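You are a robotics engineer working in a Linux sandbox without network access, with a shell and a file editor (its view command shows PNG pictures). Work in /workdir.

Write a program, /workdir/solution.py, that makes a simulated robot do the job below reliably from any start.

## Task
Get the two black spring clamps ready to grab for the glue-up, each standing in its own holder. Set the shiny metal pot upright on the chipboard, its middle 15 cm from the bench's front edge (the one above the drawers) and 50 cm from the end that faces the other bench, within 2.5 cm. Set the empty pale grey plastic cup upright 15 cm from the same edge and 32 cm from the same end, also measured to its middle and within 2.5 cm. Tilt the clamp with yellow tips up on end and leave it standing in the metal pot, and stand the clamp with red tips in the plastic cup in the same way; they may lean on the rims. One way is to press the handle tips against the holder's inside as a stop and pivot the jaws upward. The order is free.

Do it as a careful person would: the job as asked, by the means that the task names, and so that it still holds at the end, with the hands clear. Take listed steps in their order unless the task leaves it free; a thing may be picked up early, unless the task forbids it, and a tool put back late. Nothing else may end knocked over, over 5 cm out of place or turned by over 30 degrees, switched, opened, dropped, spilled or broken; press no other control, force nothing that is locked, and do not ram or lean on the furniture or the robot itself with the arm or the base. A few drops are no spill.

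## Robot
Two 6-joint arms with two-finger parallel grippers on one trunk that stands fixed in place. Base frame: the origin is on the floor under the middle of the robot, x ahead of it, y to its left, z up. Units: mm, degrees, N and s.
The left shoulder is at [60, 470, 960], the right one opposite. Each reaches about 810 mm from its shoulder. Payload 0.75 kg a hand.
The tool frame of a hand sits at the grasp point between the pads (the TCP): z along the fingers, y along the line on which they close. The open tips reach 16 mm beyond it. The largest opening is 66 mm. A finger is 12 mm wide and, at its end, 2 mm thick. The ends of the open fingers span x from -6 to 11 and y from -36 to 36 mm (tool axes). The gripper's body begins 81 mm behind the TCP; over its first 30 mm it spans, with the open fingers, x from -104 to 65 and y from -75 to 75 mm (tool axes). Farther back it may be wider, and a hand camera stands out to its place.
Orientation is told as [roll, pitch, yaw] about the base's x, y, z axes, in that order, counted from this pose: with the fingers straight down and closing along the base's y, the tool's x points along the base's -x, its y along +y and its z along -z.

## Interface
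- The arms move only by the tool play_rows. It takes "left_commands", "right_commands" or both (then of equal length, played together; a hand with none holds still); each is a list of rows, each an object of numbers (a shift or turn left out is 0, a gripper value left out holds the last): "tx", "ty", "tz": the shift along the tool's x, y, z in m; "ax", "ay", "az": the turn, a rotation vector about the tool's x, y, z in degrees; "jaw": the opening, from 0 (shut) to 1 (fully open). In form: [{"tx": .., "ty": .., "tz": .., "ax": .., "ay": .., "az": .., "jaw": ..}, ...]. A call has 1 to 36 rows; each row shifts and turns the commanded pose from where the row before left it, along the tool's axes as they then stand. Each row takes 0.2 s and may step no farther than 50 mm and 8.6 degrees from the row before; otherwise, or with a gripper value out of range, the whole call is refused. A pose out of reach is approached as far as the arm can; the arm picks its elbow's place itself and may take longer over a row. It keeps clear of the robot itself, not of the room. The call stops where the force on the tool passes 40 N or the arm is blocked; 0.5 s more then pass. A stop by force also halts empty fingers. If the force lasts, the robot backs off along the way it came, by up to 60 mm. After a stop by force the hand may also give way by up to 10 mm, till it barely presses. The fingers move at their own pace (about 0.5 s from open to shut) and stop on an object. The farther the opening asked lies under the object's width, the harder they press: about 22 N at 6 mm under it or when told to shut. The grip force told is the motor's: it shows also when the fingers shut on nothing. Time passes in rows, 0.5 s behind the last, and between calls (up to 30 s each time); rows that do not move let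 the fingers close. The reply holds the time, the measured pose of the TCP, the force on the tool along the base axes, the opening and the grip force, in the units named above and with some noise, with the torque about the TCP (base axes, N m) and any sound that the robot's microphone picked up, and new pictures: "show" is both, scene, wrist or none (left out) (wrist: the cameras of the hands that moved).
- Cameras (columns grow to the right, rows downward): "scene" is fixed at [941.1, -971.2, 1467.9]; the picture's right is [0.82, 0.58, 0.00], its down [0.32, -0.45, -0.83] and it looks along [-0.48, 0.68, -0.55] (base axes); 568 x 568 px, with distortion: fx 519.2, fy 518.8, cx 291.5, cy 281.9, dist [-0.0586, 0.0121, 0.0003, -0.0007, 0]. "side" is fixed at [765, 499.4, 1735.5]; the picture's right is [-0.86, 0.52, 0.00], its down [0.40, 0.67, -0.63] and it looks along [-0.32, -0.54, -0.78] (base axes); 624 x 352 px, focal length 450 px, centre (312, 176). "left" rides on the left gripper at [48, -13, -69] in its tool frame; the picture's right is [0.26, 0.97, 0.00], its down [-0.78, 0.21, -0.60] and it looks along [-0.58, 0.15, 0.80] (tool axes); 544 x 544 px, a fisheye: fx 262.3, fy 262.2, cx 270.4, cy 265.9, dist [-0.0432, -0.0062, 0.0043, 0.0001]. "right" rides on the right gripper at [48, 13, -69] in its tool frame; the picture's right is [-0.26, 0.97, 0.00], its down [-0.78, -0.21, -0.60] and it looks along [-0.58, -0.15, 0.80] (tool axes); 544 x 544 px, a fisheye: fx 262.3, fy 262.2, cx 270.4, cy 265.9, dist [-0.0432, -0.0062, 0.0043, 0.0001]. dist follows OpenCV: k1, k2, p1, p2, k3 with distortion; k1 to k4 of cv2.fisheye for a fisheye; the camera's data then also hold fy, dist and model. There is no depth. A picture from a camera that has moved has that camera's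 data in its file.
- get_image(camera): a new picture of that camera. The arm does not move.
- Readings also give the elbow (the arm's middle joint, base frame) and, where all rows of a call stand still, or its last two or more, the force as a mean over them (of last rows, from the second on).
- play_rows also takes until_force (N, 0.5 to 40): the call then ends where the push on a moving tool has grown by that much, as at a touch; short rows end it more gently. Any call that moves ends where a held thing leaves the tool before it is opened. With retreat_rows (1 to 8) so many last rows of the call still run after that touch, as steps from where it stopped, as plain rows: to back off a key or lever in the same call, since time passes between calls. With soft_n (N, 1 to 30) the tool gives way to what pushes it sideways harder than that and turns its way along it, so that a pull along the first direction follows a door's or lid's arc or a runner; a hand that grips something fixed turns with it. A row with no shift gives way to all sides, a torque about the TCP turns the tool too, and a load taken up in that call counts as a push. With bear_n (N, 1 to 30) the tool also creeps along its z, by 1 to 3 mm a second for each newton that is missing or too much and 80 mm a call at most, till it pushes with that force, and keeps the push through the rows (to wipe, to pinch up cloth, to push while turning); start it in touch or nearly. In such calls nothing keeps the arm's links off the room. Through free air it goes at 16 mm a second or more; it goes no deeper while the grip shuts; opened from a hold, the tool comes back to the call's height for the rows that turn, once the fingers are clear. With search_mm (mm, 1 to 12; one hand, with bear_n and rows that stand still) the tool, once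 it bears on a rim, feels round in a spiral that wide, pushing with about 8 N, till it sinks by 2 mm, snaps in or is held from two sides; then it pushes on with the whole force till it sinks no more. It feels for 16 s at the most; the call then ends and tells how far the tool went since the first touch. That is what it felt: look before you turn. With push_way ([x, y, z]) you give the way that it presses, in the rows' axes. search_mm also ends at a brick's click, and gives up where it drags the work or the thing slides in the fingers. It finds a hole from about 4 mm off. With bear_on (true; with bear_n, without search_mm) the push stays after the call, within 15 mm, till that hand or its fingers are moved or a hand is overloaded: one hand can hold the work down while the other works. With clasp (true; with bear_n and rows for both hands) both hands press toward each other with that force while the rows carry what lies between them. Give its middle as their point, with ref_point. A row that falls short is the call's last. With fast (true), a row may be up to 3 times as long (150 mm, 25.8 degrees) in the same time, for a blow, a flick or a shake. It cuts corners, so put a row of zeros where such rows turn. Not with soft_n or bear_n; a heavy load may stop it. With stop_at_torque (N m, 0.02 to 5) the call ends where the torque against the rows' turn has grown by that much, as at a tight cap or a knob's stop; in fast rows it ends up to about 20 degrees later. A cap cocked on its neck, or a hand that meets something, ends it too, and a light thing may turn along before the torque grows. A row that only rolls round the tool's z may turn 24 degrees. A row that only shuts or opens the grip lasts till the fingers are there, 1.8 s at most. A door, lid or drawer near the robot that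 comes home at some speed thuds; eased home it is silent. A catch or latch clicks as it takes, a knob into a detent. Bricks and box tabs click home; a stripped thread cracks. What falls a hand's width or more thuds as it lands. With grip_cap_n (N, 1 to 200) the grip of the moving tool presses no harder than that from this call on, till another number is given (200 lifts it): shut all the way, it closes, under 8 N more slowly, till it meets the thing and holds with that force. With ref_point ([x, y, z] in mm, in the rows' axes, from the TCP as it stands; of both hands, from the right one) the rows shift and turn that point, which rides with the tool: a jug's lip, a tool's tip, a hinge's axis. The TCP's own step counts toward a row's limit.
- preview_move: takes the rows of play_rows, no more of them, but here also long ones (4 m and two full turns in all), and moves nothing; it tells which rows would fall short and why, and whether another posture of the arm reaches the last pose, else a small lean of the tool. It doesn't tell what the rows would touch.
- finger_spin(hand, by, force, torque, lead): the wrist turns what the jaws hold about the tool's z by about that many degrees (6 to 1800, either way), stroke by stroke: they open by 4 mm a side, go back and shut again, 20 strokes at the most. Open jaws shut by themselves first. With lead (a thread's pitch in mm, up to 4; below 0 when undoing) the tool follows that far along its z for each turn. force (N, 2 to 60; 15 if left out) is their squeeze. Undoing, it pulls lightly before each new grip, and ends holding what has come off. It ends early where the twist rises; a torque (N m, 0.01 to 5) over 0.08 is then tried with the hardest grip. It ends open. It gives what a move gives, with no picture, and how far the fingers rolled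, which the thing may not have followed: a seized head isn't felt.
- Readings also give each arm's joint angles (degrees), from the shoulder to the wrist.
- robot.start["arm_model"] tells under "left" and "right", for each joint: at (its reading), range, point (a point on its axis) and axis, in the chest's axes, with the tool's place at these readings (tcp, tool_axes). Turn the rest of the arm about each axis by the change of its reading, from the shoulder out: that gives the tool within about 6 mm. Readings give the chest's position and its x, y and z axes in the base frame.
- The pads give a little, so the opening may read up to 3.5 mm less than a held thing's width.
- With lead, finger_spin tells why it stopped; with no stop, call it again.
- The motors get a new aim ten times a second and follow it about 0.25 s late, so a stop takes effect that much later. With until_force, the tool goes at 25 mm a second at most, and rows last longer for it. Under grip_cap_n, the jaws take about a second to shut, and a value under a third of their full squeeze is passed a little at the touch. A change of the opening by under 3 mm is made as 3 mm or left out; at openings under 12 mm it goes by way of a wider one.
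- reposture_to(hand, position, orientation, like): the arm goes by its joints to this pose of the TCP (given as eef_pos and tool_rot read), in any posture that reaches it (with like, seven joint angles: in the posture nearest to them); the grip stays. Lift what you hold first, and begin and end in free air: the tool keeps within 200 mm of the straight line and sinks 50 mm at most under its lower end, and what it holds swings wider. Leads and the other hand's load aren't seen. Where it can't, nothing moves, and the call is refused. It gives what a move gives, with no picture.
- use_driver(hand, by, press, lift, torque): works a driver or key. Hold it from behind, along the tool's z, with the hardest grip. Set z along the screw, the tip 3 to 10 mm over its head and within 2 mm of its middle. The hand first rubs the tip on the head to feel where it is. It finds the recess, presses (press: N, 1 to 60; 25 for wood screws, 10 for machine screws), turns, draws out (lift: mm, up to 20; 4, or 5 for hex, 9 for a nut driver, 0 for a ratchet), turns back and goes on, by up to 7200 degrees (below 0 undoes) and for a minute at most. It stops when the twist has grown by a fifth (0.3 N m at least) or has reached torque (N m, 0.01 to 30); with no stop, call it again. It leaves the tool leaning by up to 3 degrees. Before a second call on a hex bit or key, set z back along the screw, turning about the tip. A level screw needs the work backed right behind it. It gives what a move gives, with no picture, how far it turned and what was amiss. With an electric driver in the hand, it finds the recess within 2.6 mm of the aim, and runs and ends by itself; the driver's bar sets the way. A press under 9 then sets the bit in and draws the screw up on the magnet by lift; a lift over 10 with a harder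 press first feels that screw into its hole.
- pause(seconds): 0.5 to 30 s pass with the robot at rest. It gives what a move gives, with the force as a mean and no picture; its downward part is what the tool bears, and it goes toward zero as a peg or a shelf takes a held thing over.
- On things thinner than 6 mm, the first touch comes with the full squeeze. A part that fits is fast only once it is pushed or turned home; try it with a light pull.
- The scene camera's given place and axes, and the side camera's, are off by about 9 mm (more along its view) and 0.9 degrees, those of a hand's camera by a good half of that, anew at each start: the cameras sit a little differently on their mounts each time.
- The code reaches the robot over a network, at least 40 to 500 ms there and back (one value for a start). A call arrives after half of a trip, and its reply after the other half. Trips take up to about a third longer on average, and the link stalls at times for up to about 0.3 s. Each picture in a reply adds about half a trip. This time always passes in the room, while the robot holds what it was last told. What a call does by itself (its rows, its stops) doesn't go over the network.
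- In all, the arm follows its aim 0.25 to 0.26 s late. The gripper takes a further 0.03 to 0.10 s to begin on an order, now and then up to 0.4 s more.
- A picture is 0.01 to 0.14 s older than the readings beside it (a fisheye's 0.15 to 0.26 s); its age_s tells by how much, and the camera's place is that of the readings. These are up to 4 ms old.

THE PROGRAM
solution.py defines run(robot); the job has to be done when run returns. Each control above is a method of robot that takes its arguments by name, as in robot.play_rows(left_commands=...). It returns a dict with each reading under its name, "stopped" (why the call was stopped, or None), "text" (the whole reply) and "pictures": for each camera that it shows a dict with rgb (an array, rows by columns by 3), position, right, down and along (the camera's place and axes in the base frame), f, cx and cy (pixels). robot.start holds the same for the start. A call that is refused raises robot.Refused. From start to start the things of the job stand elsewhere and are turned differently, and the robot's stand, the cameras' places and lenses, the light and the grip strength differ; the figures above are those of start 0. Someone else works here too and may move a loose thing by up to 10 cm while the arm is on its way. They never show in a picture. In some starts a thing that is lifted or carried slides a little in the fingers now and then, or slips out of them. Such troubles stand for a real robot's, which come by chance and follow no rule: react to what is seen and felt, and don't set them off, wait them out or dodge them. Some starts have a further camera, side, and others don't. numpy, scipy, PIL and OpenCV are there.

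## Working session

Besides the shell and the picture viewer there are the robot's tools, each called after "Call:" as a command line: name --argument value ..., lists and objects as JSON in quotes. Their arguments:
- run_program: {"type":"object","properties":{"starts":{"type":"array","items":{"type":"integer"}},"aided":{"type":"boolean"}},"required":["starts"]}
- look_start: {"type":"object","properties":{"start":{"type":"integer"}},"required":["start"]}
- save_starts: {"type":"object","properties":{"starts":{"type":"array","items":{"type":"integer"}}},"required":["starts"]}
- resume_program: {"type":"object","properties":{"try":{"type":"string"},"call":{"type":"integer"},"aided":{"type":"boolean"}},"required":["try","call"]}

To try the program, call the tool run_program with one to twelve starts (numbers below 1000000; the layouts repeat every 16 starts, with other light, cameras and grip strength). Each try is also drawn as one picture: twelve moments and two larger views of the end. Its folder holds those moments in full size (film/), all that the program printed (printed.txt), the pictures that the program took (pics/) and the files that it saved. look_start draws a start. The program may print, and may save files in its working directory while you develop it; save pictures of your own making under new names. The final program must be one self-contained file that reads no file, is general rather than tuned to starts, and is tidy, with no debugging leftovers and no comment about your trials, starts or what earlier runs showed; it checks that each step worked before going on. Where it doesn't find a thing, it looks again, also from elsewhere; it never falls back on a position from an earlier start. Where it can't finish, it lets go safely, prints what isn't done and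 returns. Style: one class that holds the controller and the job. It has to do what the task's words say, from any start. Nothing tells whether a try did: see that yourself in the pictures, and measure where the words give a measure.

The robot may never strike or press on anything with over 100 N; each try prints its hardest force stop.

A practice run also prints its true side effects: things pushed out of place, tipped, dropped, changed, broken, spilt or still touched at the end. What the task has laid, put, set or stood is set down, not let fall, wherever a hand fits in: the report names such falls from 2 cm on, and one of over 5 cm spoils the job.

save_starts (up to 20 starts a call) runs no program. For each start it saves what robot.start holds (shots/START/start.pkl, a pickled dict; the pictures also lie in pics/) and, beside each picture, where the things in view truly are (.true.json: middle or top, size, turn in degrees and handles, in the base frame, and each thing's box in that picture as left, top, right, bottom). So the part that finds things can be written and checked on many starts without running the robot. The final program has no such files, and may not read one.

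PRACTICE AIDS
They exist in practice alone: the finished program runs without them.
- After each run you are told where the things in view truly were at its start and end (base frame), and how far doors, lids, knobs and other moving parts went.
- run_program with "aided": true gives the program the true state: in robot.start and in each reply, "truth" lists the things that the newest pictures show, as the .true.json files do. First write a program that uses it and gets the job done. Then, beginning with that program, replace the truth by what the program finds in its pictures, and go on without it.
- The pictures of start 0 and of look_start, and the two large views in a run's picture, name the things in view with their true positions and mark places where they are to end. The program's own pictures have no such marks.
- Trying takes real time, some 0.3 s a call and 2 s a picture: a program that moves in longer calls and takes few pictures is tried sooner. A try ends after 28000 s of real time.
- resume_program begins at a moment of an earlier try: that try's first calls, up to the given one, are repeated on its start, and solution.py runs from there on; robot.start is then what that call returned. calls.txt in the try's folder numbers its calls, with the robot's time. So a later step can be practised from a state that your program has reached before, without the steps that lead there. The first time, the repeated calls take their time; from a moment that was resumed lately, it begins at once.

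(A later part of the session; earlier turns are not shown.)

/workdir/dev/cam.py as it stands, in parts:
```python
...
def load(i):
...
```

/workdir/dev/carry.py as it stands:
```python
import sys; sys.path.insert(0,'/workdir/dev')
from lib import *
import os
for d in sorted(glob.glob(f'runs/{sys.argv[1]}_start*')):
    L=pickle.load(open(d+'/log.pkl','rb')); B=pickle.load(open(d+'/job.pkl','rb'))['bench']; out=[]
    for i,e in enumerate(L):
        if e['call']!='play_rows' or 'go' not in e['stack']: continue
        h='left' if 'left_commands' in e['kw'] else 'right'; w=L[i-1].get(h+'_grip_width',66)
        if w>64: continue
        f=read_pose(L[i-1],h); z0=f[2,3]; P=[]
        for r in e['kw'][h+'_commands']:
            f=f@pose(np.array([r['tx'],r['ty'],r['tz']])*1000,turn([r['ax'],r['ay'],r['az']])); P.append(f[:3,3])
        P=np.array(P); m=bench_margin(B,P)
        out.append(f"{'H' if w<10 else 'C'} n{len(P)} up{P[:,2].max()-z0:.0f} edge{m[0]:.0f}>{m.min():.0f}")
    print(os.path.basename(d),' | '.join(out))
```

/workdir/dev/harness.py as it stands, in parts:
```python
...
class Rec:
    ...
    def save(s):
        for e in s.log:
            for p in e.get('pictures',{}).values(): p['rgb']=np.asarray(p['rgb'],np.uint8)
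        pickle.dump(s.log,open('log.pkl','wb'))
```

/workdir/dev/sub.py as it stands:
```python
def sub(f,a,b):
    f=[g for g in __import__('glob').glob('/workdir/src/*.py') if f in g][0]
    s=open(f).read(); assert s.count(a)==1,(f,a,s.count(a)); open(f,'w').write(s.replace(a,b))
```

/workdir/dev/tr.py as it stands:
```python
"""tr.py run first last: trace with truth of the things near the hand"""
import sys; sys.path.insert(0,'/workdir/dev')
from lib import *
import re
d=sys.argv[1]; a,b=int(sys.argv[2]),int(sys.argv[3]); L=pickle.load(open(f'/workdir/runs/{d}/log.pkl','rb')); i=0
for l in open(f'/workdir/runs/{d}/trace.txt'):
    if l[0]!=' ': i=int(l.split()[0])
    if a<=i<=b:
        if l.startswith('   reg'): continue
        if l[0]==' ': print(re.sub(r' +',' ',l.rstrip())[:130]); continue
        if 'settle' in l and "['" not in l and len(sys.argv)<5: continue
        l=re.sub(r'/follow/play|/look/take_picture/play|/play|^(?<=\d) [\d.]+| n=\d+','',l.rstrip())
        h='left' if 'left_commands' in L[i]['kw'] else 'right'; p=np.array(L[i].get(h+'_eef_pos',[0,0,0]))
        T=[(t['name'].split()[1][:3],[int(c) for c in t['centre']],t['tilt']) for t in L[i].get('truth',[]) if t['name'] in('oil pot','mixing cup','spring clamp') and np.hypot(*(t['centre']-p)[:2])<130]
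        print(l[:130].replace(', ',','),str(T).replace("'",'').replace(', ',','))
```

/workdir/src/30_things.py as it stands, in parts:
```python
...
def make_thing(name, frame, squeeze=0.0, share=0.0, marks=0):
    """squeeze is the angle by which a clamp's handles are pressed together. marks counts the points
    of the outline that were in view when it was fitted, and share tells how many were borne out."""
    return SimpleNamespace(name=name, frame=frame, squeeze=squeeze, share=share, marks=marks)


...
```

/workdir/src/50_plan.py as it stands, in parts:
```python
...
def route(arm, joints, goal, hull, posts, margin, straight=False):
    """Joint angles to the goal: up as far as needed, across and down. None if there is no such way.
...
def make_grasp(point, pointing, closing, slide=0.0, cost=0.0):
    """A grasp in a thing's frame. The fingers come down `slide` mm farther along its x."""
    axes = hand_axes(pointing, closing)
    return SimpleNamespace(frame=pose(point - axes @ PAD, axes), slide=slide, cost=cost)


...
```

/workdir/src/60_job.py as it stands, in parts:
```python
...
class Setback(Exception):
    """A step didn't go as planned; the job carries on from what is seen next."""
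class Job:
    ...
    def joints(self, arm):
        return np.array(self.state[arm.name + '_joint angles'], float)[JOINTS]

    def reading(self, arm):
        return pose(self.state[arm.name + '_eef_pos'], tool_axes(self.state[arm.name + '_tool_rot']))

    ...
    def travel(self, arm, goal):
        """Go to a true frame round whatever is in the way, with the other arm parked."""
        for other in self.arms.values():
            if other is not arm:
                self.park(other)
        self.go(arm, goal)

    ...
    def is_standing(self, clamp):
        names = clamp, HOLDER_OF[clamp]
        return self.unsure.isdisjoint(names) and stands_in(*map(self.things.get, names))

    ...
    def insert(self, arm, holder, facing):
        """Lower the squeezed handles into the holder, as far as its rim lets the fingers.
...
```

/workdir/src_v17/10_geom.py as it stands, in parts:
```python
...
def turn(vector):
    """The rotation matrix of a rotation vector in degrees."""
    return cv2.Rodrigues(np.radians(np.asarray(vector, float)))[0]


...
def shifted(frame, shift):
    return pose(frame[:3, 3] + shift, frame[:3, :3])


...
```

Call:
run_program --starts '[42,33,48,49,50,51,52,53]' --aided true

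```text
start 42: the program ran to its end; ended at 324 s after 144 calls; force stops 0; side effects: none; picture: runs/019_start42/film.png
truly, at the start (base frame, mm): oil pot middle [401.0, -184.0, 890.0], turned -100.0 degrees; chipboard outfeed top [335.0, -155.0, 860.0], turned 90.0 degrees; mixing cup middle [388.0, 299.0, 890.0], turned 8.0 degrees; spring clamp middle [260.0, -364.0, 873.0], turned -142.0 degrees; spring clamp middle [238.0, 251.0, 872.0], turned -74.0 degrees; short lattice strip middle [522.0, 63.0, 862.0], turned 88.0 degrees; short lattice strip middle [563.0, 73.0, 862.0], turned 94.0 degrees; sanding block middle [580.0, 245.0, 875.0], turned -174.0 degrees; glue brush middle [615.0, 200.0, 865.0], turned 178.0 degrees; pencil middle [621.0, 165.0, 864.0], turned 174.0 degrees; short lattice strip middle [604.0, 64.0, 862.0], turned 94.0 degrees; glue dish middle [610.0, 335.0, 879.0], turned 90.0 degrees; short lattice strip middle [645.0, 70.0, 862.0], turned 91.0 degrees; short lattice strip middle [576.0, -260.0, 867.0], turned 90.0 degrees; short lattice strip middle [611.0, -260.0, 867.0], turned 90.0 degrees
truly, at the end (base frame, mm): oil pot middle [338.0, -95.0, 890.0], turned -95.0 degrees; chipboard outfeed top [335.0, -155.0, 860.0], turned 90.0 degrees; mixing cup middle [341.0, 83.0, 890.0], turned -23.0 degrees; spring clamp middle [327.0, -76.0, 942.0], turned 145.0 degrees; spring clamp middle [360.0, 74.0, 940.0], turned 1.0 degrees; pencil middle [566.0, -496.0, 864.0], turned 152.0 degrees; glue dish middle [610.0, 335.0, 879.0], turned 90.0 degrees; short lattice strip middle [576.0, -260.0, 867.0], turned 90.0 degrees; sanding block middle [580.0, 245.0, 875.0], turned -174.0 degrees; short lattice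 strip middle [611.0, -260.0, 867.0], turned 90.0 degrees; short lattice strip middle [645.0, -260.0, 867.0], turned 90.0 degrees; glue brush middle [615.0, 200.0, 865.0], turned 178.0 degrees; scorched stile middle [705.0, -365.0, 866.0], turned 92.0 degrees; long lattice strip middle [680.0, -277.0, 867.0], turned 180.0 degrees; short lattice strip middle [680.0, -260.0, 867.0], turned 90.0 degrees
truly, parts that move: top bench drawer slides from 0 (shut) to 380 (open) mm: 0 at the start, 0 to 0 on the way, 0 at the end
survey
place_holder pot
place_holder cup
stand_clamp yellow
stand_clamp yellow
stand_clamp red
stand_clamp red
look_for pot
Both clamps stand in their holders.

start 33: the program ran to its end; ended at 285 s after 139 calls; force stops 0; side effects: none; picture: runs/019_start33/film.png
truly, at the start (base frame, mm): oil pot middle [466.0, -272.0, 890.0], turned -27.0 degrees; chipboard outfeed top [385.0, -155.0, 860.0], turned 90.0 degrees; mixing cup middle [487.0, 316.0, 890.0], turned 23.0 degrees; spring clamp middle [295.0, -270.0, 873.0], turned -170.0 degrees; spring clamp middle [303.0, 278.0, 872.0], turned -164.0 degrees; short lattice strip middle [572.0, 63.0, 862.0], turned 89.0 degrees; pencil middle [616.0, -495.0, 864.0], turned 152.0 degrees; short lattice strip middle [613.0, 73.0, 862.0], turned 94.0 degrees
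truly, at the end (base frame, mm): oil pot middle [390.0, -100.0, 890.0], turned -1.0 degrees; chipboard outfeed top [385.0, -155.0, 860.0], turned 90.0 degrees; mixing cup middle [390.0, 79.0, 890.0], turned 1.0 degrees; spring clamp middle [369.0, -95.0, 940.0], turned -165.0 degrees; spring clamp middle [411.0, 81.0, 941.0], turned 25.0 degrees; pencil middle [616.0, -495.0, 864.0], turned 152.0 degrees; glue dish middle [660.0, 335.0, 879.0], turned 90.0 degrees; short lattice strip middle [626.0, -260.0, 867.0], turned 90.0 degrees; sanding block middle [630.0, 245.0, 875.0], turned -174.0 degrees; short lattice strip middle [661.0, -260.0, 867.0], turned 90.0 degrees
survey
place_holder pot
place_holder cup
stand_clamp yellow
stand_clamp red
look_for pot
Both clamps stand in their holders.

start 48: the program ran to its end; ended at 328 s after 181 calls; force stops 0; side effects: none; picture: runs/019_start48/film.png
truly, at the start (base frame, mm): oil pot middle [508.0, -195.0, 890.0], turned -154.0 degrees; chipboard outfeed top [435.0, -205.0, 860.0], turned 90.0 degrees; mixing cup middle [512.0, 89.0, 890.0], turned 66.0 degrees; spring clamp middle [329.0, -227.0, 873.0], turned 98.0 degrees; spring clamp middle [400.0, 272.0, 872.0], turned -87.0 degrees; short lattice strip middle [622.0, 13.0, 862.0], turned 89.0 degrees
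truly, at the end (base frame, mm): oil pot middle [437.0, -143.0, 890.0], turned -120.0 degrees; chipboard outfeed top [435.0, -205.0, 860.0], turned 90.0 degrees; mixing cup middle [435.0, 33.0, 890.0], turned 67.0 degrees; spring clamp middle [421.0, -159.0, 940.0], turned -87.0 degrees; spring clamp middle [456.0, 30.0, 940.0], turned 34.0 degrees; pencil middle [666.0, -545.0, 864.0], turned 152.0 degrees; short lattice strip middle [676.0, -310.0, 867.0], turned 90.0 degrees
truly, parts that move: top bench drawer slides from 0 (shut) to 380 (open) mm: 0 at the start, 0 to 0 on the way, 0 at the end
survey
look_for cup
place_holder pot
Setback: the metal pot is not where it was.
place_holder pot
place_holder cup
stand_clamp yellow
stand_clamp yellow
stand_clamp red
look_for pot
Both clamps stand in their holders.

start 49: the program ran to its end; ended at 282 s after 143 calls; force stops 0; side effects: none; picture: runs/019_start49/film.png
truly, at the start (base frame, mm): oil pot middle [466.0, -272.0, 890.0], turned -27.0 degrees; chipboard outfeed top [385.0, -155.0, 860.0], turned 90.0 degrees; mixing cup middle [487.0, 316.0, 890.0], turned 23.0 degrees; spring clamp middle [295.0, -270.0, 873.0], turned -170.0 degrees; spring clamp middle [303.0, 278.0, 872.0], turned -164.0 degrees; short lattice strip middle [572.0, 63.0, 862.0], turned 89.0 degrees; pencil middle [616.0, -495.0, 864.0], turned 152.0 degrees; short lattice strip middle [613.0, 73.0, 862.0], turned 94.0 degrees
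truly, at the end (base frame, mm): oil pot middle [391.0, -102.0, 890.0], turned 3.0 degrees; chipboard outfeed top [385.0, -155.0, 860.0], turned 90.0 degrees; mixing cup middle [389.0, 81.0, 890.0], turned -7.0 degrees; spring clamp middle [369.0, -102.0, 940.0], turned -133.0 degrees; spring clamp middle [410.0, 83.0, 940.0], turned 37.0 degrees; pencil middle [616.0, -495.0, 864.0], turned 152.0 degrees; glue dish middle [660.0, 335.0, 879.0], turned 90.0 degrees; short lattice strip middle [626.0, -260.0, 867.0], turned 90.0 degrees; sanding block middle [630.0, 245.0, 875.0], turned -174.0 degrees; short lattice strip middle [661.0, -260.0, 867.0], turned 90.0 degrees; short lattice strip middle [696.0, -260.0, 867.0], turned 90.0 degrees
survey
place_holder pot
place_holder cup
Setback: the left arm cannot reach that far.
place_holder cup
stand_clamp yellow
stand_clamp red
look_for pot
Both clamps stand in their holders.

start 50: the program ran to its end; ended at 278 s after 146 calls; force stops 0; side effects: none; picture: runs/019_start50/film.png
truly, at the start (base frame, mm): oil pot middle [464.0, -299.0, 890.0], turned -104.0 degrees; chipboard outfeed top [385.0, -155.0, 860.0], turned 90.0 degrees; mixing cup middle [449.0, 248.0, 890.0], turned -115.0 degrees; spring clamp middle [317.0, -256.0, 873.0], turned 71.0 degrees; spring clamp middle [292.0, 291.0, 872.0], turned 50.0 degrees; short lattice strip middle [572.0, 63.0, 862.0], turned 88.0 degrees; short lattice strip middle [613.0, 73.0, 862.0], turned 94.0 degrees
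truly, at the end (base frame, mm): oil pot middle [390.0, -96.0, 890.0], turned -76.0 degrees; chipboard outfeed top [385.0, -155.0, 860.0], turned 90.0 degrees; mixing cup middle [390.0, 79.0, 890.0], turned -145.0 degrees; spring clamp middle [385.0, -130.0, 935.0], turned -67.0 degrees; spring clamp middle [388.0, 101.0, 940.0], turned 113.0 degrees; pencil middle [616.0, -496.0, 864.0], turned 152.0 degrees; glue dish middle [660.0, 335.0, 879.0], turned 90.0 degrees; sanding block middle [630.0, 245.0, 875.0], turned -174.0 degrees; short lattice strip middle [626.0, -260.0, 867.0], turned 90.0 degrees; short lattice strip middle [661.0, -260.0, 867.0], turned 90.0 degrees
survey
place_holder pot
place_holder cup
stand_clamp yellow
stand_clamp yellow
stand_clamp red
look_for pot
Both clamps stand in their holders.

start 51: the program ran to its end; ended at 269 s after 142 calls; force stops 0; side effects: none; picture: runs/019_start51/film.png
truly, at the start (base frame, mm): oil pot middle [386.0, -322.0, 890.0], turned -172.0 degrees; chipboard outfeed top [335.0, -155.0, 860.0], turned 90.0 degrees; mixing cup middle [423.0, 102.0, 890.0], turned 121.0 degrees; spring clamp middle [246.0, -337.0, 873.0], turned 29.0 degrees; spring clamp middle [240.0, 196.0, 872.0], turned -95.0 degrees; glue dish middle [610.0, 335.0, 879.0], turned 90.0 degrees; short lattice strip middle [576.0, -260.0, 867.0], turned 90.0 degrees; sanding block middle [580.0, 245.0, 875.0], turned -174.0 degrees; short lattice strip middle [611.0, -260.0, 867.0], turned 90.0 degrees; short lattice strip middle [645.0, -260.0, 867.0], turned 90.0 degrees; pencil middle [566.0, -496.0, 864.0], turned 152.0 degrees; glue brush middle [615.0, 200.0, 865.0], turned 178.0 degrees; long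 lattice strip middle [680.0, -243.0, 867.0], turned 180.0 degrees; short lattice strip middle [680.0, -260.0, 867.0], turned 90.0 degrees; long lattice strip middle [680.0, -277.0, 867.0], turned 180.0 degrees; pencil middle [621.0, 165.0, 864.0], turned 174.0 degrees
truly, at the end (base frame, mm): oil pot middle [343.0, -98.0, 890.0], turned -138.0 degrees; chipboard outfeed top [335.0, -155.0, 860.0], turned 90.0 degrees; mixing cup middle [345.0, 83.0, 890.0], turned 123.0 degrees; spring clamp middle [324.0, -108.0, 940.0], turned -119.0 degrees; spring clamp middle [332.0, 101.0, 940.0], turned 174.0 degrees; pencil middle [566.0, -496.0, 864.0], turned 152.0 degrees; glue dish middle [610.0, 335.0, 879.0], turned 90.0 degrees; sanding block middle [580.0, 245.0, 875.0], turned -174.0 degrees; short lattice strip middle [576.0, -260.0, 867.0], turned 90.0 degrees; short lattice strip middle [611.0, -260.0, 867.0], turned 90.0 degrees; glue brush middle [615.0, 200.0, 865.0], turned 178.0 degrees; short lattice strip middle [645.0, -260.0, 867.0], turned 90.0 degrees; scorched stile middle [705.0, -365.0, 866.0], turned 92.0 degrees; long lattice strip middle [680.0, -277.0, 867.0], turned 180.0 degrees; pencil middle [621.0, 165.0, 864.0], turned 174.0 degrees
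survey
place_holder pot
place_holder cup
Setback: the plastic cup is not where it was.
place_holder cup
stand_clamp yellow
stand_clamp red
look_for pot
Both clamps stand in their holders.

start 52: the program ran to its end; ended at 322 s after 142 calls; force stops 0; side effects: none; picture: runs/019_start52/film.png
truly, at the start (base frame, mm): oil pot middle [433.0, -157.0, 890.0], turned -25.0 degrees; chipboard outfeed top [385.0, -105.0, 860.0], turned 90.0 degrees; mixing cup middle [504.0, 167.0, 890.0], turned 19.0 degrees; spring clamp middle [306.0, -285.0, 873.0], turned 164.0 degrees; spring clamp middle [370.0, 277.0, 872.0], turned -175.0 degrees; short lattice strip middle [572.0, 113.0, 862.0], turned 88.0 degrees; short lattice strip middle [613.0, 123.0, 862.0], turned 94.0 degrees; sanding block middle [630.0, 295.0, 875.0], turned -174.0 degrees; short lattice strip middle [654.0, 114.0, 862.0], turned 94.0 degrees; glue brush middle [665.0, 250.0, 865.0], turned 178.0 degrees; pencil middle [671.0, 215.0, 864.0], turned 174.0 degrees; short lattice strip middle [626.0, -210.0, 867.0], turned 90.0 degrees
truly, at the end (base frame, mm): oil pot middle [389.0, -48.0, 890.0], turned 12.0 degrees; chipboard outfeed top [385.0, -105.0, 860.0], turned 90.0 degrees; mixing cup middle [390.0, 126.0, 890.0], turned 19.0 degrees; spring clamp middle [375.0, -31.0, 940.0], turned 167.0 degrees; spring clamp middle [409.0, 135.0, 941.0], turned 59.0 degrees; pencil middle [616.0, -446.0, 864.0], turned 152.0 degrees; glue dish middle [660.0, 385.0, 879.0], turned 90.0 degrees; sanding block middle [630.0, 295.0, 875.0], turned -174.0 degrees; glue brush middle [665.0, 250.0, 865.0], turned 178.0 degrees; short lattice strip middle [626.0,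 -210.0, 867.0], turned 90.0 degrees
truly, parts that move: top bench drawer slides from 0 (shut) to 380 (open) mm: 0 at the start, 0 to 0 on the way, 0 at the end
survey
place_holder pot
place_holder cup
stand_clamp yellow
Setback: the clamp with yellow tips is not where it was.
stand_clamp yellow
stand_clamp yellow
stand_clamp red
look_for pot
Both clamps stand in their holders.

start 53: the program ran to its end; ended at 252 s after 118 calls; force stops 0; side effects: none; picture: runs/019_start53/film.png
truly, at the start (base frame, mm): oil pot middle [466.0, -124.0, 890.0], turned -3.0 degrees; chipboard outfeed top [385.0, -155.0, 860.0], turned 90.0 degrees; mixing cup middle [436.0, 191.0, 890.0], turned 24.0 degrees; spring clamp middle [357.0, -374.0, 873.0], turned 149.0 degrees; spring clamp middle [274.0, 243.0, 872.0], turned 75.0 degrees; short lattice strip middle [572.0, 63.0, 862.0], turned 88.0 degrees; short lattice strip middle [613.0, 73.0, 862.0], turned 94.0 degrees; sanding block middle [630.0, 245.0, 875.0], turned -174.0 degrees
truly, at the end (base frame, mm): oil pot middle [391.0, -99.0, 890.0], turned -8.0 degrees; chipboard outfeed top [385.0, -155.0, 860.0], turned 90.0 degrees; mixing cup middle [391.0, 80.0, 890.0], turned -8.0 degrees; spring clamp middle [369.0, -97.0, 940.0], turned 162.0 degrees; spring clamp middle [394.0, 102.0, 940.0], turned 115.0 degrees; pencil middle [616.0, -496.0, 864.0], turned 152.0 degrees; glue dish middle [660.0, 335.0, 879.0], turned 90.0 degrees; short lattice strip middle [626.0, -260.0, 867.0], turned 90.0 degrees; sanding block middle [630.0, 245.0, 875.0], turned -174.0 degrees; short lattice strip middle [661.0, -260.0, 867.0], turned 90.0 degrees
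survey
place_holder pot
place_holder cup
stand_clamp yellow
stand_clamp red
look_for pot
Both clamps stand in their holders.
```

```bash
cd /workdir && export OMP_NUM_THREADS=1 OPENBLAS_NUM_THREADS=1 && python dev/summ.py 019; python dev/carry.py 019; grep -c push_home runs/019_*/trace.txt; n=$(grep -n "recover" runs/019_start49/trace.txt | head -1 | cut -d: -f2 | cut -d' ' -f1); python dev/tr.py 019_start49 $((n-8)) $((n+4)) all | cut -c1-170
```

```text
019_start33 F 17.7 sq [16, 11] err [1.6 0.7 2.6] low slid 53:c[ 2  6 -1  3 -1  0] noreg
019_start42 F 19.6 sq [12, 14] err [1.1 1.7 2.6] low slid 61:y[ -2  -2 -14   0   0  -2] 125:r[ 0 -3 -1  5 -1  0] noreg
019_start48 F 32.9 sq [23, 23] err [1.7 1.  4.1] low 17:c0.58/31 17:c0.3/33 17:c0.16/13 17:c0.1/8 22:p0.0/108 slid noreg
019_start49 F 32.6 sq [21, 23] err [1.6 2.3 2.3] low slid noreg
019_start50 F 25.7 sq [22, 20] err [1.8 1.6 2.9] low slid noreg
019_start51 F 30.3 sq [23, 20] err [1.7 1.9 3.9] low 16:r0.49/416 33:c0.05/91 slid noreg
019_start52 F 31.4 sq [19, 23] err [0.7 2.6 2.4] low 48:y0.06/243 slid noreg
019_start53 F 25.6 sq [19, 17] err [1.6 0.9 2.5] low 59:p0.64/32 slid 25:p[-4 -5 -3  0  3  0] noreg
019_start33 H n16 up16 edge194>105 | H n20 up17 edge63>63 | C n36 up154 edge123>123 | C n5 up4 edge153>153 | C n33 up137 edge100>100
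019_start42 H n11 up28 edge249>189 | H n18 up24 edge83>83 | C n10 up21 edge100>98 | C n36 up145 edge112>112 | C n11 up24 edge152>152 | C n15 up2 edge106>106 | C n36 up162 edge126>126 | C n1 up-15 edge157>157
019_start48 H n13 up13 edge161>101 | H n11 up27 edge178>103 | C n22 up18 edge74>74 | C n36 up141 edge122>121 | C n28 up158 edge76>76
019_start49 H n16 up15 edge194>104 | H n20 up28 edge65>65 | C n36 up154 edge119>119 | C n6 up7 edge148>148 | C n34 up147 edge99>98
019_start50 H n19 up39 edge178>108 | H n15 up26 edge155>110 | C n15 up24 edge107>107 | C n36 up161 edge124>122 | C n1 up-15 edge157>157 | C n34 up157 edge104>103
019_start51 H n18 up24 edge158>122 | H n10 up22 edge158>150 | C n36 up136 edge126>126 | C n36 up159 edge37>37 | C n5 up4 edge145>143
019_start52 H n12 up29 edge158>112 | H n16 up77 edge247>130 | C n13 up41 edge109>102 | C n36 up156 edge117>117 | C n9 up20 edge158>158 | C n36 up177 edge144>144 | C n2 up-16 edge156>155
019_start53 H n10 up27 edge186>108 | H n12 up26 edge155>115 | C n32 up153 edge141>141 | C n36 up160 edge94>94 | C n2 up-15 edge146>146
runs/019_start33/trace.txt:0
runs/019_start42/trace.txt:0
runs/019_start48/trace.txt:0
runs/019_start49/trace.txt:0
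runs/019_start50/trace.txt:0
runs/019_start51/trace.txt:0
runs/019_start52/trace.txt:0
runs/019_start53/trace.txt:0
1 2.8 survey/go l [349.8,137.8,1063.5] F=[-18.2,16.5,-12.0] w=65.9 []
2 3.6 survey/take_picture l [349.9,137.7,1063.6] F=[-16.5,14.3,-10.8] w=65.9 []
3 6.8 survey/go l [392.5,298.1,1057.5] F=[19.7,-8.5,5.1] w=65.9 [(cup,[487,316,890],0),(cla,[303,278,872],2)]
4 7.6 survey/take_picture l [392.4,298.2,1057.6] F=[18.4,-8.0,4.4] w=65.9 [(cup,[487,316,890],0),(cla,[303,278,872],2)]
```

```bash
cd /workdir && export OMP_NUM_THREADS=1 OPENBLAS_NUM_THREADS=1 && python dev/tr.py 019_start49 28 62 all | cut -c1-150; python - <<'E'
import pickle
L=pickle.load(open('/workdir/runs/019_start49/log.pkl','rb'))
for i in range(30,62): print(i,L[i].get('left_joint angles'))
print(L[0]['arm_model']['left']['range'])
E
```

```text
28 62.5 pick/settle/move r [430.2,-244.3,913.0] F=[6.8,4.7,-4.5] w=65.9 [(pot,[466,-272,890],0)]
29 63.2 pick/locate r [430.2,-244.2,913.3] F=[2.5,1.7,-7.1] w=65.9 [(pot,[466,-272,890],0)]
 fit pot [ 462.6 -274.8 860.4] 90 0.0 1.0 122
30 65.4 place_holder/pick/set_jaws r [430.2,-244.0,915.5] F=[6.8,3.1,0.3] w=3.2 [(pot,[466,-270,891],1)]
31 69.2 set_down/travel/go r [344.0,-91.0,917.2] F=[-11.7,-15.6,-2.7] w=3.2 [(pot,[386,-98,892],3)]
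32 69.9 set_down/check_load r [344.1,-90.8,917.2] F=[-9.6,-14.9,-1.2] w=3.2 [(pot,[386,-97,892],3)]
 load pot [-3.2 1.6 -0.4 0. 2.1 -0. ] [-37.5 19.8 46.1] 0.0 1.0 76 32.9
33 70.9 set_down/settle/move r [345.6,-91.6,912.9] F=[9.1,15.3,5.4] w=3.2 [(pot,[389,-98,890],0)]
34 71.9 set_down/settle/move r [345.4,-93.4,913.6] F=[5.1,8.7,-6.0] w=3.2 [(pot,[389,-100,890],0)]
35 72.9 set_down/settle/move r [345.3,-92.5,916.2] F=[1.3,3.1,-6.8] w=3.2 [(pot,[388,-99,893],1)]
36 73.6 set_down/settle/move r [346.7,-91.0,918.4] F=[2.8,3.3,-6.9] w=3.2 [(pot,[390,-97,895],1)]
37 74.6 set_down/settle/move r [346.5,-90.1,920.9] F=[-2.5,-2.0,-9.2] w=3.2 [(pot,[390,-96,897],1)]
38 75.4 set_down/settle/move r [348.4,-95.7,918.1] F=[11.6,17.6,-0.6] w=3.2 [(pot,[392,-103,895],0)]
39 76.7 place_holder/set_down/move r [348.3,-94.0,913.0] F=[9.7,13.6,7.4] w=3.2 [(pot,[392,-101,890],0)]
40 78.3 place_holder/set_down/release/set_jaws r [347.7,-93.7,912.5] F=[6.2,6.4,1.9] w=65.9 [(pot,[392,-101,890],0)]
41 80.9 set_down/rise/move r [343.9,-95.4,973.2] F=[-0.3,-1.8,-9.1] w=65.9 [(pot,[392,-101,890],0)]
42 81.6 set_down/locate r [344.0,-95.4,974.0] F=[-1.2,-1.9,-9.6] w=65.9 [(pot,[392,-101,890],0)]
 fit pot [ 389.6 -103.3 860.4] 89 0.0 1.0 102
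43 89.1 travel/park/go r [338.2,-464.2,1067.5] F=[15.6,-0.4,4.9] w=65.9 []
44 95.1 pick/travel/go l [448.8,291.1,979.7] F=[-15.3,8.0,-3.1] w=65.9 [(cup,[487,316,890],0)]
45 95.9 pick/locate l [449.0,290.9,979.8] F=[-14.4,6.8,-2.8] w=65.9 [(cup,[487,316,890],0)]
 fit cup [486.8 313.6 861.4] 90 -0.0 0.97 100
46 105.2 pick/travel/go l [449.3,331.8,978.2] F=[17.7,-6.8,1.9] w=65.9 [(cup,[487,316,890],0)]
47 107.0 pick/travel/go l [450.3,335.6,978.3] F=[15.1,-5.7,-0.9] w=65.9 [(cup,[487,316,890],0)]
48 107.7 pick/locate l [450.2,335.7,978.3] F=[14.0,-5.8,-1.0] w=65.9 [(cup,[487,316,890],0)]
 fit cup [486.5 314.8 861.5] 90 0.0 1.0 107
49 109.8 place_holder/pick/move l [446.4,336.9,947.4] F=[3.2,-1.1,7.0] w=65.9 [(cup,[487,316,890],0)]
50 110.6 pick/locate l [446.0,336.9,946.3] F=[0.1,0.4,5.2] w=65.9 [(cup,[487,316,890],0)]
 fit cup [486.4 314.7 861.1] 90 0.0 1.0 115
51 112.6 pick/settle/move l [447.6,336.2,915.7] F=[3.5,-1.4,6.9] w=65.9 [(cup,[487,316,890],0)]
52 113.3 pick/locate l [447.5,336.3,915.3] F=[3.2,-1.3,6.3] w=65.9 [(cup,[487,316,890],0)]
 fit cup [486.7 314.5 860.7] 90 -0.0 0.98 90
53 115.5 place_holder/pick/set_jaws l [447.9,336.1,914.2] F=[7.9,-2.7,12.4] w=3.2 [(cup,[486,318,890],0)]
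54 120.1 set_down/travel/go l [365.4,119.8,928.3] F=[-11.9,14.6,-2.4] w=3.2 [(cup,[388,84,902],2)]
55 120.9 set_down/check_load l [365.5,119.6,928.4] F=[-9.8,13.1,-3.7] w=3.2 [(cup,[388,84,902],2)]
 load cup [-0.7 1.8 -0.4 0.9 1.1 -0. ] [-36.4 20.6 45.6] -0.0 1.0 72 32.6
56 121.7 set_down/settle/move l [365.8,116.6,918.4] F=[13.7,-15.5,1.3] w=3.2 [(cup,[389,80,894],1)]
57 122.5 set_down/settle/move l [364.3,118.3,920.7] F=[15.7,-17.2,-0.6] w=3.2 [(cup,[387,82,896],0)]
58 123.8 place_holder/set_down/move l [365.2,118.0,914.3] F=[6.8,-4.9,16.1] w=3.2 [(cup,[388,82,890],0)]
59 126.2 place_holder/set_down/release/set_jaws l [365.1,118.1,914.4] F=[2.0,-1.6,1.2] w=65.9 [(cup,[388,82,890],0)]
60 128.8 set_down/rise/move l [365.6,118.1,980.8] F=[-0.5,0.2,-9.5] w=65.9 [(cup,[388,82,890],0)]
61 129.6 set_down/locate l [365.9,117.9,981.7] F=[-0.7,0.3,-8.9] w=65.9 [(cup,[388,82,890],0)]
 fit cup [386.7 80.5 861.7] 90 -0.0 1.0 106
62 137.2 travel/park/go l [339.3,472.6,1065.5] F=[14.3,1.3,3.2] w=65.9 []
30 [-6.4, -4.4, 0.0, 95.9, 8.4, 106.0, 24.4]
31 [-6.4, -4.4, 0.0, 95.9, 8.4, 106.0, 24.4]
32 [-6.4, -4.5, 0.0, 95.9, 8.4, 106.0, 24.4]
33 [-6.4, -4.5, 0.0, 95.9, 8.4, 106.0, 24.3]
34 [-6.4, -4.5, 0.0, 95.9, 8.4, 106.0, 24.3]
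35 [-6.4, -4.5, 0.0, 95.9, 8.4, 106.0, 24.3]
36 [-6.4, -4.5, 0.0, 95.9, 8.4, 106.0, 24.3]
37 [-6.4, -4.5, 0.0, 95.9, 8.4, 106.0, 24.3]
38 [-6.4, -4.5, 0.0, 95.9, 8.4, 106.0, 24.3]
39 [-6.4, -4.5, 0.0, 95.9, 8.4, 106.0, 24.3]
40 [-6.4, -4.5, 0.0, 95.9, 8.4, 106.0, 24.3]
41 [-6.4, -4.5, 0.0, 95.9, 8.4, 106.0, 24.3]
42 [-6.4, -4.5, 0.0, 95.9, 8.4, 106.0, 24.3]
43 [-6.4, -4.6, 0.0, 95.9, 8.4, 106.0, 24.3]
44 [25.2, 15.6, 0.0, 84.7, -1.1, 81.2, 157.4]
45 [25.2, 15.6, 0.0, 84.7, -1.1, 81.2, 157.4]
46 [20.0, 12.8, 0.0, 89.0, -1.1, 79.6, -73.2]
47 [19.5, 12.7, 0.0, 89.1, -1.0, 79.6, -99.5]
48 [19.5, 12.7, 0.0, 89.1, -1.0, 79.7, -99.5]
49 [19.5, 13.3, 0.0, 94.4, -1.0, 73.6, -99.8]
50 [19.5, 13.4, 0.0, 94.4, -1.0, 73.5, -99.8]
51 [19.5, 15.4, 0.0, 97.8, -1.0, 67.6, -99.8]
52 [19.5, 15.4, 0.0, 97.9, -1.0, 67.5, -99.8]
53 [19.5, 15.4, 0.0, 98.0, -1.0, 67.1, -99.8]
54 [49.5, 24.8, 0.0, 80.5, -1.4, 76.0, -99.9]
55 [49.5, 24.8, 0.0, 80.5, -1.4, 76.0, -99.9]
56 [49.5, 24.8, 0.0, 82.5, -1.0, 72.4, -99.5]
57 [49.6, 24.0, 0.0, 83.3, -1.1, 72.0, -99.5]
58 [49.6, 24.3, 0.0, 84.2, -1.4, 70.5, -99.4]
59 [49.6, 24.3, 0.0, 84.2, -1.4, 70.5, -99.4]
60 [49.6, 22.3, 0.0, 74.3, -1.4, 83.7, -99.5]
61 [49.6, 22.3, 0.0, 74.2, -1.4, 83.7, -99.5]
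[[-175.0, 175.0], [-104.0, 70.0], [0.0, 0.0], [2.0, 178.0], [-175.0, 175.0], [-105.0, 126.0], [-175.0, 175.0]]
```

```bash
cd /workdir && export OMP_NUM_THREADS=1 OPENBLAS_NUM_THREADS=1 && cat > /tmp/e.py <<'E'
import sys; sys.path.insert(0,'/workdir/dev')
from sub import sub
sub('60_', '[make_thing(name, guess)], FLAT)', '[make_thing(name, guess)], np.minimum(FLAT, UPRIGHT))')
sub('60_', '''        path = route(arm, joints, goal, hull, posts, 12, straight=True)
        return route(arm, joints, goal, hull, posts, 12) if path is None and load.name in CLAMPS else path
''', '''        if load.name in HOLDERS:
            return route(arm, joints, goal, hull, posts, 17, straight=True)
        return route(arm, joints, goal, hull, posts, 12, straight=True) or route(arm, joints, goal, hull, posts, 12)
''')
sub('60_', "self.travel(arm, shifted(goal @ np.linalg.inv(arm.load.frame), 15 * UP))", "self.travel(arm, shifted(goal @ np.linalg.inv(arm.load.frame), 22 * UP))")
E
python /tmp/e.py; python - <<'E'
import pickle,glob
print([(d[-2:], 'side' in pickle.load(open(d+'/log.pkl','rb'))[0]['pictures']) for d in sorted(glob.glob('/workdir/runs/01[79]_*'))])
E
cat > dev/faults.py <<'E'
"""Practice only: injects troubles to exercise the recovery paths."""
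import lib
from lib import *
def inject(r,j,spec):
    play=j.play; st=dict(n=0,done=set())
    if 'cap' in spec:
        for a in j.arms.values(): j.state=r.play_rows(**{a.name+'_commands':[{'jaw':1.0}]},grip_cap_n=spec['cap'])
    if 'drop' in spec:
        def p(arm,rows,**o):
            name=arm.load.name if arm.load is not None else None
            if name in spec['drop'] and name not in st['done'] and len(rows)>spec.get('rows',20 if name in CLAMPS else 9):
                st['done'].add(name); k=max(1,int(spec['drop'][name]*len(rows)))
                play(arm,rows[:k]); play(arm,[{'jaw':1.0 if name in CLAMPS else .4}]*3+[{'jaw':0.}]*4 if name in CLAMPS or True else [])
                arm.command,arm.aim=j.reading(arm),j.joints(arm); raise Setback('injected drop')
            play(arm,rows,**o)
        j.play=p
    if 'lean' in spec:
        lib.squeezing_grasps=lambda:[make_grasp(np.array([-26.0,0,-0.5]),turn([0,l,0])@-UP,np.array([0,1.0,0]),28) for l in spec['lean']]
    if 'offgoal' in spec:
        goal=j.goal; h,off=spec['offgoal']; c=[c for c in CLAMPS if HOLDER_OF[c]==h][0]
        def g(holder):
            if j.is_standing(c): st['done'].add('goal')
            return goal(holder)+(np.array([*off,0]) if holder==h and 'goal' not in st['done'] else 0)
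        j.goal=g
    if 'movedholder' in spec:
        goal=j.goal; h,off=spec['movedholder']; c=[c for c in CLAMPS if HOLDER_OF[c]==h][0]; ins=j.insert
        j.goal=lambda holder: goal(holder)+(np.array([*off,0]) if holder==h and 'goal' not in st['done'] else 0)
        def i(arm,holder,facing):
            if holder==h: st['done'].add('goal')
            return ins(arm,holder,facing)
        j.insert=i
    if spec.get('survey'):
        fb=lib.find_bench
        def f(v):
            st['n']+=1; return None if st['n']==1 else fb(v)
        lib.find_bench=f
E
cat > solution.py <<'E'
import sys,os,json; sys.path.insert(0,'/workdir/dev')
from lib import *
from harness import Rec
from faults import inject
def run(robot):
    r=Rec(robot); j=Job(r); r.job=j
    key=f"{robot.start['left_eef_pos']}"; print(os.getcwd())
    spec=json.load(open('/workdir/dev/faults.json')).get(os.getcwd().split('start')[-1],{}); print(spec); inject(r,j,spec)
    try: j.run()
    finally:
        r.save(); pickle.dump(dict(arms=j.arms,things=j.things,bench=j.bench),open('job.pkl','wb'))
E
cat > dev/faults.json <<'E'
{"54":{"cap":15},"55":{"lean":[8],"survey":1},"56":{"offgoal":["pot",[-40,-40]]},"57":{"drop":{"yellow":0.5,"red":0.8}}}
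E
```

```text
[('33', True), ('39', True), ('40', True), ('41', True), ('42', True), ('43', True), ('44', True), ('45', True), ('46', True), ('47', True), ('33', True), ('42', True), ('48', True), ('49', True), ('50', True), ('51', True), ('52', True), ('53', True)]
```

Call:
run_program --starts '[54,55,56,57]' --aided true

```text
start 54: the program ran to its end; ended at 896 s after 359 calls; force stops 0; side effects: spring clamp on the floor; picture: runs/020_start54/film.png
truly, at the start (base frame, mm): oil pot middle [505.0, -87.0, 890.0], turned -7.0 degrees; chipboard outfeed top [435.0, -155.0, 860.0], turned 90.0 degrees; mixing cup middle [458.0, 322.0, 890.0], turned 8.0 degrees; spring clamp middle [504.0, -223.0, 873.0], turned 4.0 degrees; spring clamp middle [356.0, 197.0, 872.0], turned -165.0 degrees; short lattice strip middle [622.0, 63.0, 862.0], turned 89.0 degrees; short lattice strip middle [663.0, 73.0, 862.0], turned 94.0 degrees; sanding block middle [680.0, 245.0, 875.0], turned -174.0 degrees
truly, at the end (base frame, mm): oil pot middle [440.0, -97.0, 890.0], turned -8.0 degrees; chipboard outfeed top [435.0, -155.0, 860.0], turned 90.0 degrees; mixing cup middle [453.0, 63.0, 890.0], turned -20.0 degrees; spring clamp middle [147.0, -222.0, 43.0], turned -76.0 degrees; spring clamp middle [332.0, 94.0, 872.0], turned -87.0 degrees; pencil middle [666.0, -495.0, 864.0], turned 152.0 degrees; short lattice strip middle [676.0, -260.0, 867.0], turned 90.0 degrees; glue dish middle [710.0, 335.0, 879.0], turned 90.0 degrees
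truly, parts that move: top bench drawer slides from 0 (shut) to 380 (open) mm: 0 at the start, 0 to 0 on the way, 0 at the end
/workdir/runs/020_start54
{'cap': 15}
survey
place_holder pot
place_holder cup
stand_clamp yellow
stand_clamp yellow
Setback: the clamp with yellow tips has slid in the fingers.
look_for yellow
stand_clamp yellow
stand_clamp yellow
Setback: the clamp with yellow tips has slid in the fingers.
look_for yellow
look_for yellow
look_for yellow
look_for yellow
look_for yellow
look_for yellow
look_for yellow
look_for yellow
look_for yellow
look_for yellow
stand_clamp red
Setback: the clamp with red tips has slid in the fingers.
look_for red
stand_clamp red
Setback: the clamp with red tips has slid in the fingers.
look_for red
stand_clamp red
Setback: the clamp with red tips has slid in the fingers.
look_for red
stand_clamp red
Setback: the clamp with red tips has slid in the fingers.
look_for red
stand_clamp red
Setback: the left arm stopped short (stopped in row 25 (left hand): the held thing left the tool; the commanded pose is now the measured one).
Setback: the clamp with red tips is not in the hand.
look_for red
stand_clamp red
Setback: no way is found to shift the clamp with red tips.
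stand_clamp red
Setback: no way is found to shift the clamp with red tips.
stand_clamp red
Setback: no way is found to shift the clamp with red tips.
stand_clamp red
Setback: no way is found to shift the clamp with red tips.
stand_clamp red
Setback: no way is found to shift the clamp with red tips.
Not done: the clamp with yellow tips is not seen standing in the metal pot; the clamp with red tips is not seen standing in the plastic cup.

start 55: the program crashed; ended at 127 s after 46 calls; force stops 0; side effects: none; picture: runs/020_start55/film.png
truly, at the start (base frame, mm): oil pot middle [428.0, -235.0, 890.0], turned -109.0 degrees; chipboard outfeed top [385.0, -155.0, 860.0], turned 90.0 degrees; mixing cup middle [466.0, 313.0, 890.0], turned -125.0 degrees; spring clamp middle [286.0, -155.0, 873.0], turned 82.0 degrees; spring clamp middle [298.0, 295.0, 872.0], turned 123.0 degrees; short lattice strip middle [572.0, 63.0, 862.0], turned 89.0 degrees; short lattice strip middle [613.0, 73.0, 862.0], turned 94.0 degrees
truly, at the end (base frame, mm): oil pot middle [428.0, -235.0, 890.0], turned -109.0 degrees; chipboard outfeed top [385.0, -155.0, 860.0], turned 90.0 degrees; mixing cup middle [390.0, 83.0, 890.0], turned -154.0 degrees; spring clamp middle [286.0, -155.0, 873.0], turned 82.0 degrees; spring clamp middle [298.0, 295.0, 872.0], turned 123.0 degrees; short lattice strip middle [572.0, 63.0, 862.0], turned 89.0 degrees; short lattice strip middle [613.0, 73.0, 862.0], turned 94.0 degrees; short lattice strip middle [654.0, 64.0, 862.0], turned 94.0 degrees; sanding block middle [630.0, 245.0, 875.0], turned -174.0 degrees; glue brush middle [665.0, 200.0, 865.0], turned 178.0 degrees; pencil middle [616.0, -495.0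, 864.0], turned 152.0 degrees; pencil middle [671.0, 165.0, 864.0], turned 174.0 degrees; short lattice strip middle [695.0, 70.0, 862.0], turned 91.0 degrees; long lattice strip middle [704.0, -38.0, 862.0], turned -178.0 degrees; glue dish middle [660.0, 335.0, 879.0], turned 90.0 degrees; short lattice strip middle [736.0, 66.0, 862.0], turned 92.0 degrees
/workdir/runs/020_start55
{'lean': [8], 'survey': 1}
survey
Setback: the bench's edges are not seen.
survey
place_holder cup
shift_clamp yellow
Traceback (most recent call last):
  File "solution.py", line 9, in run
    try: j.run()
         ~~~~~^^
  File "<string>", line 1551, in run
  File "<string>", line 1531, in attempt
  File "<string>", line 1405, in shift_clamp
  File "<string>", line 1328, in resting_places
IndexError: list index out of range

start 56: the program ran to its end; ended at 496 s after 267 calls; force stops 0; side effects: none; picture: runs/020_start56/film.png
truly, at the start (base frame, mm): oil pot middle [510.0, -381.0, 890.0], turned 156.0 degrees; chipboard outfeed top [435.0, -205.0, 860.0], turned 90.0 degrees; mixing cup middle [484.0, 235.0, 890.0], turned -116.0 degrees; spring clamp middle [379.0, -376.0, 873.0], turned -91.0 degrees; spring clamp middle [348.0, 172.0, 872.0], turned 90.0 degrees; short lattice strip middle [622.0, 13.0, 862.0], turned 88.0 degrees
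truly, at the end (base frame, mm): oil pot middle [440.0, -150.0, 890.0], turned 179.0 degrees; chipboard outfeed top [435.0, -205.0, 860.0], turned 90.0 degrees; mixing cup middle [440.0, 33.0, 890.0], turned -145.0 degrees; spring clamp middle [416.0, -131.0, 937.0], turned 178.0 degrees; spring clamp middle [447.0, 53.0, 944.0], turned 103.0 degrees; pencil middle [666.0, -546.0, 864.0], turned 152.0 degrees; short lattice strip middle [676.0, -310.0, 867.0], turned 90.0 degrees; short lattice strip middle [711.0, -310.0, 867.0], turned 90.0 degrees
truly, parts that move: top bench drawer slides from 0 (shut) to 380 (open) mm: 0 at the start, 0 to 0 on the way, 0 at the end
/workdir/runs/020_start56
{'offgoal': ['pot', [-40, -40]]}
survey
place_holder pot
place_holder cup
stand_clamp yellow
shift_clamp yellow
Setback: the clamp with yellow tips is not properly in the hand.
Setback: the clamp with yellow tips is not properly in the hand.
look_for yellow
shift_clamp yellow
Setback: the clamp with yellow tips is not properly in the hand.
Setback: the clamp with yellow tips is not properly in the hand.
look_for yellow
shift_clamp yellow
Setback: the clamp with yellow tips is not properly in the hand.
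Setback: the clamp with yellow tips is not properly in the hand.
look_for yellow
shift_clamp yellow
Setback: the clamp with yellow tips is not where it was.
look_for yellow
look_for yellow
place_holder pot
Setback: the metal pot has moved.
place_holder pot
Setback: the metal pot is not where it was.
look_for pot
place_holder pot
stand_clamp yellow
Setback: no way is found to shift the clamp with yellow tips.
stand_clamp yellow
Setback: no way is found to shift the clamp with yellow tips.
stand_clamp yellow
Setback: no way is found to shift the clamp with yellow tips.
stand_clamp yellow
Setback: no way is found to shift the clamp with yellow tips.
stand_clamp yellow
Setback: no way is found to shift the clamp with yellow tips.
stand_clamp yellow
Setback: no way is found to shift the clamp with yellow tips.
stand_clamp yellow
Setback: no way is found to shift the clamp with yellow tips.
stand_clamp yellow
Setback: no way is found to shift the clamp with yellow tips.
stand_clamp yellow
Setback: no way is found to shift the clamp with yellow tips.
stand_clamp red
Not done: the clamp with yellow tips is not seen standing in the metal pot.

start 57: the program ran to its end; ended at 439 s after 245 calls; force stops 0; side effects: none; picture: runs/020_start57/film.png
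truly, at the start (base frame, mm): oil pot middle [444.0, -238.0, 890.0], turned -178.0 degrees; chipboard outfeed top [385.0, -205.0, 860.0], turned 90.0 degrees; mixing cup middle [460.0, 231.0, 890.0], turned -157.0 degrees; spring clamp middle [370.0, -356.0, 873.0], turned -35.0 degrees; spring clamp middle [324.0, 237.0, 872.0], turned -95.0 degrees; short lattice strip middle [572.0, 13.0, 862.0], turned 88.0 degrees; short lattice strip middle [613.0, 23.0, 862.0], turned 94.0 degrees; short lattice strip middle [626.0, -310.0, 867.0], turned 90.0 degrees; sanding block middle [630.0, 195.0, 875.0], turned -174.0 degrees
truly, at the end (base frame, mm): oil pot middle [391.0, -144.0, 890.0], turned -174.0 degrees; chipboard outfeed top [385.0, -205.0, 860.0], turned 90.0 degrees; mixing cup middle [394.0, 27.0, 890.0], turned -156.0 degrees; spring clamp middle [408.0, -196.0, 873.0], turned 15.0 degrees; spring clamp middle [375.0, 38.0, 940.0], turned 160.0 degrees; pencil middle [616.0, -546.0, 864.0], turned 152.0 degrees; short lattice strip middle [626.0, -310.0, 867.0], turned 90.0 degrees; short lattice strip middle [661.0, -310.0, 867.0], turned 90.0 degrees; glue dish middle [660.0, 285.0, 879.0], turned 90.0 degrees; short lattice strip middle [695.0, -310.0, 867.0], turned 90.0 degrees; sanding block middle [630.0, 195.0, 875.0], turned -174.0 degrees
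truly, parts that move: top bench drawer slides from 0 (shut) to 380 (open) mm: 0 at the start, 0 to 0 on the way, 0 at the end
/workdir/runs/020_start57
{'drop': {'yellow': 0.5, 'red': 0.8}}
survey
place_holder pot
place_holder cup
stand_clamp yellow
Setback: injected drop.
Setback: the clamp with yellow tips is not in the hand.
look_for yellow
stand_clamp yellow
Setback: no way is found to shift the clamp with yellow tips.
stand_clamp yellow
Setback: no way is found to shift the clamp with yellow tips.
stand_clamp yellow
Setback: no way is found to shift the clamp with yellow tips.
stand_clamp yellow
Setback: no way is found to shift the clamp with yellow tips.
stand_clamp yellow
Setback: no way is found to shift the clamp with yellow tips.
stand_clamp yellow
Setback: no way is found to shift the clamp with yellow tips.
stand_clamp yellow
Setback: no way is found to shift the clamp with yellow tips.
stand_clamp yellow
Setback: no way is found to shift the clamp with yellow tips.
stand_clamp yellow
Setback: no way is found to shift the clamp with yellow tips.
stand_clamp red
Setback: injected drop.
Setback: the clamp with red tips is not in the hand.
look_for red
stand_clamp red
stand_clamp red
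Setback: the plastic cup is not where it was.
look_for cup
place_holder cup
stand_clamp red
Setback: the clamp with red tips has moved.
stand_clamp red
Not done: the clamp with yellow tips is not seen standing in the metal pot.
```

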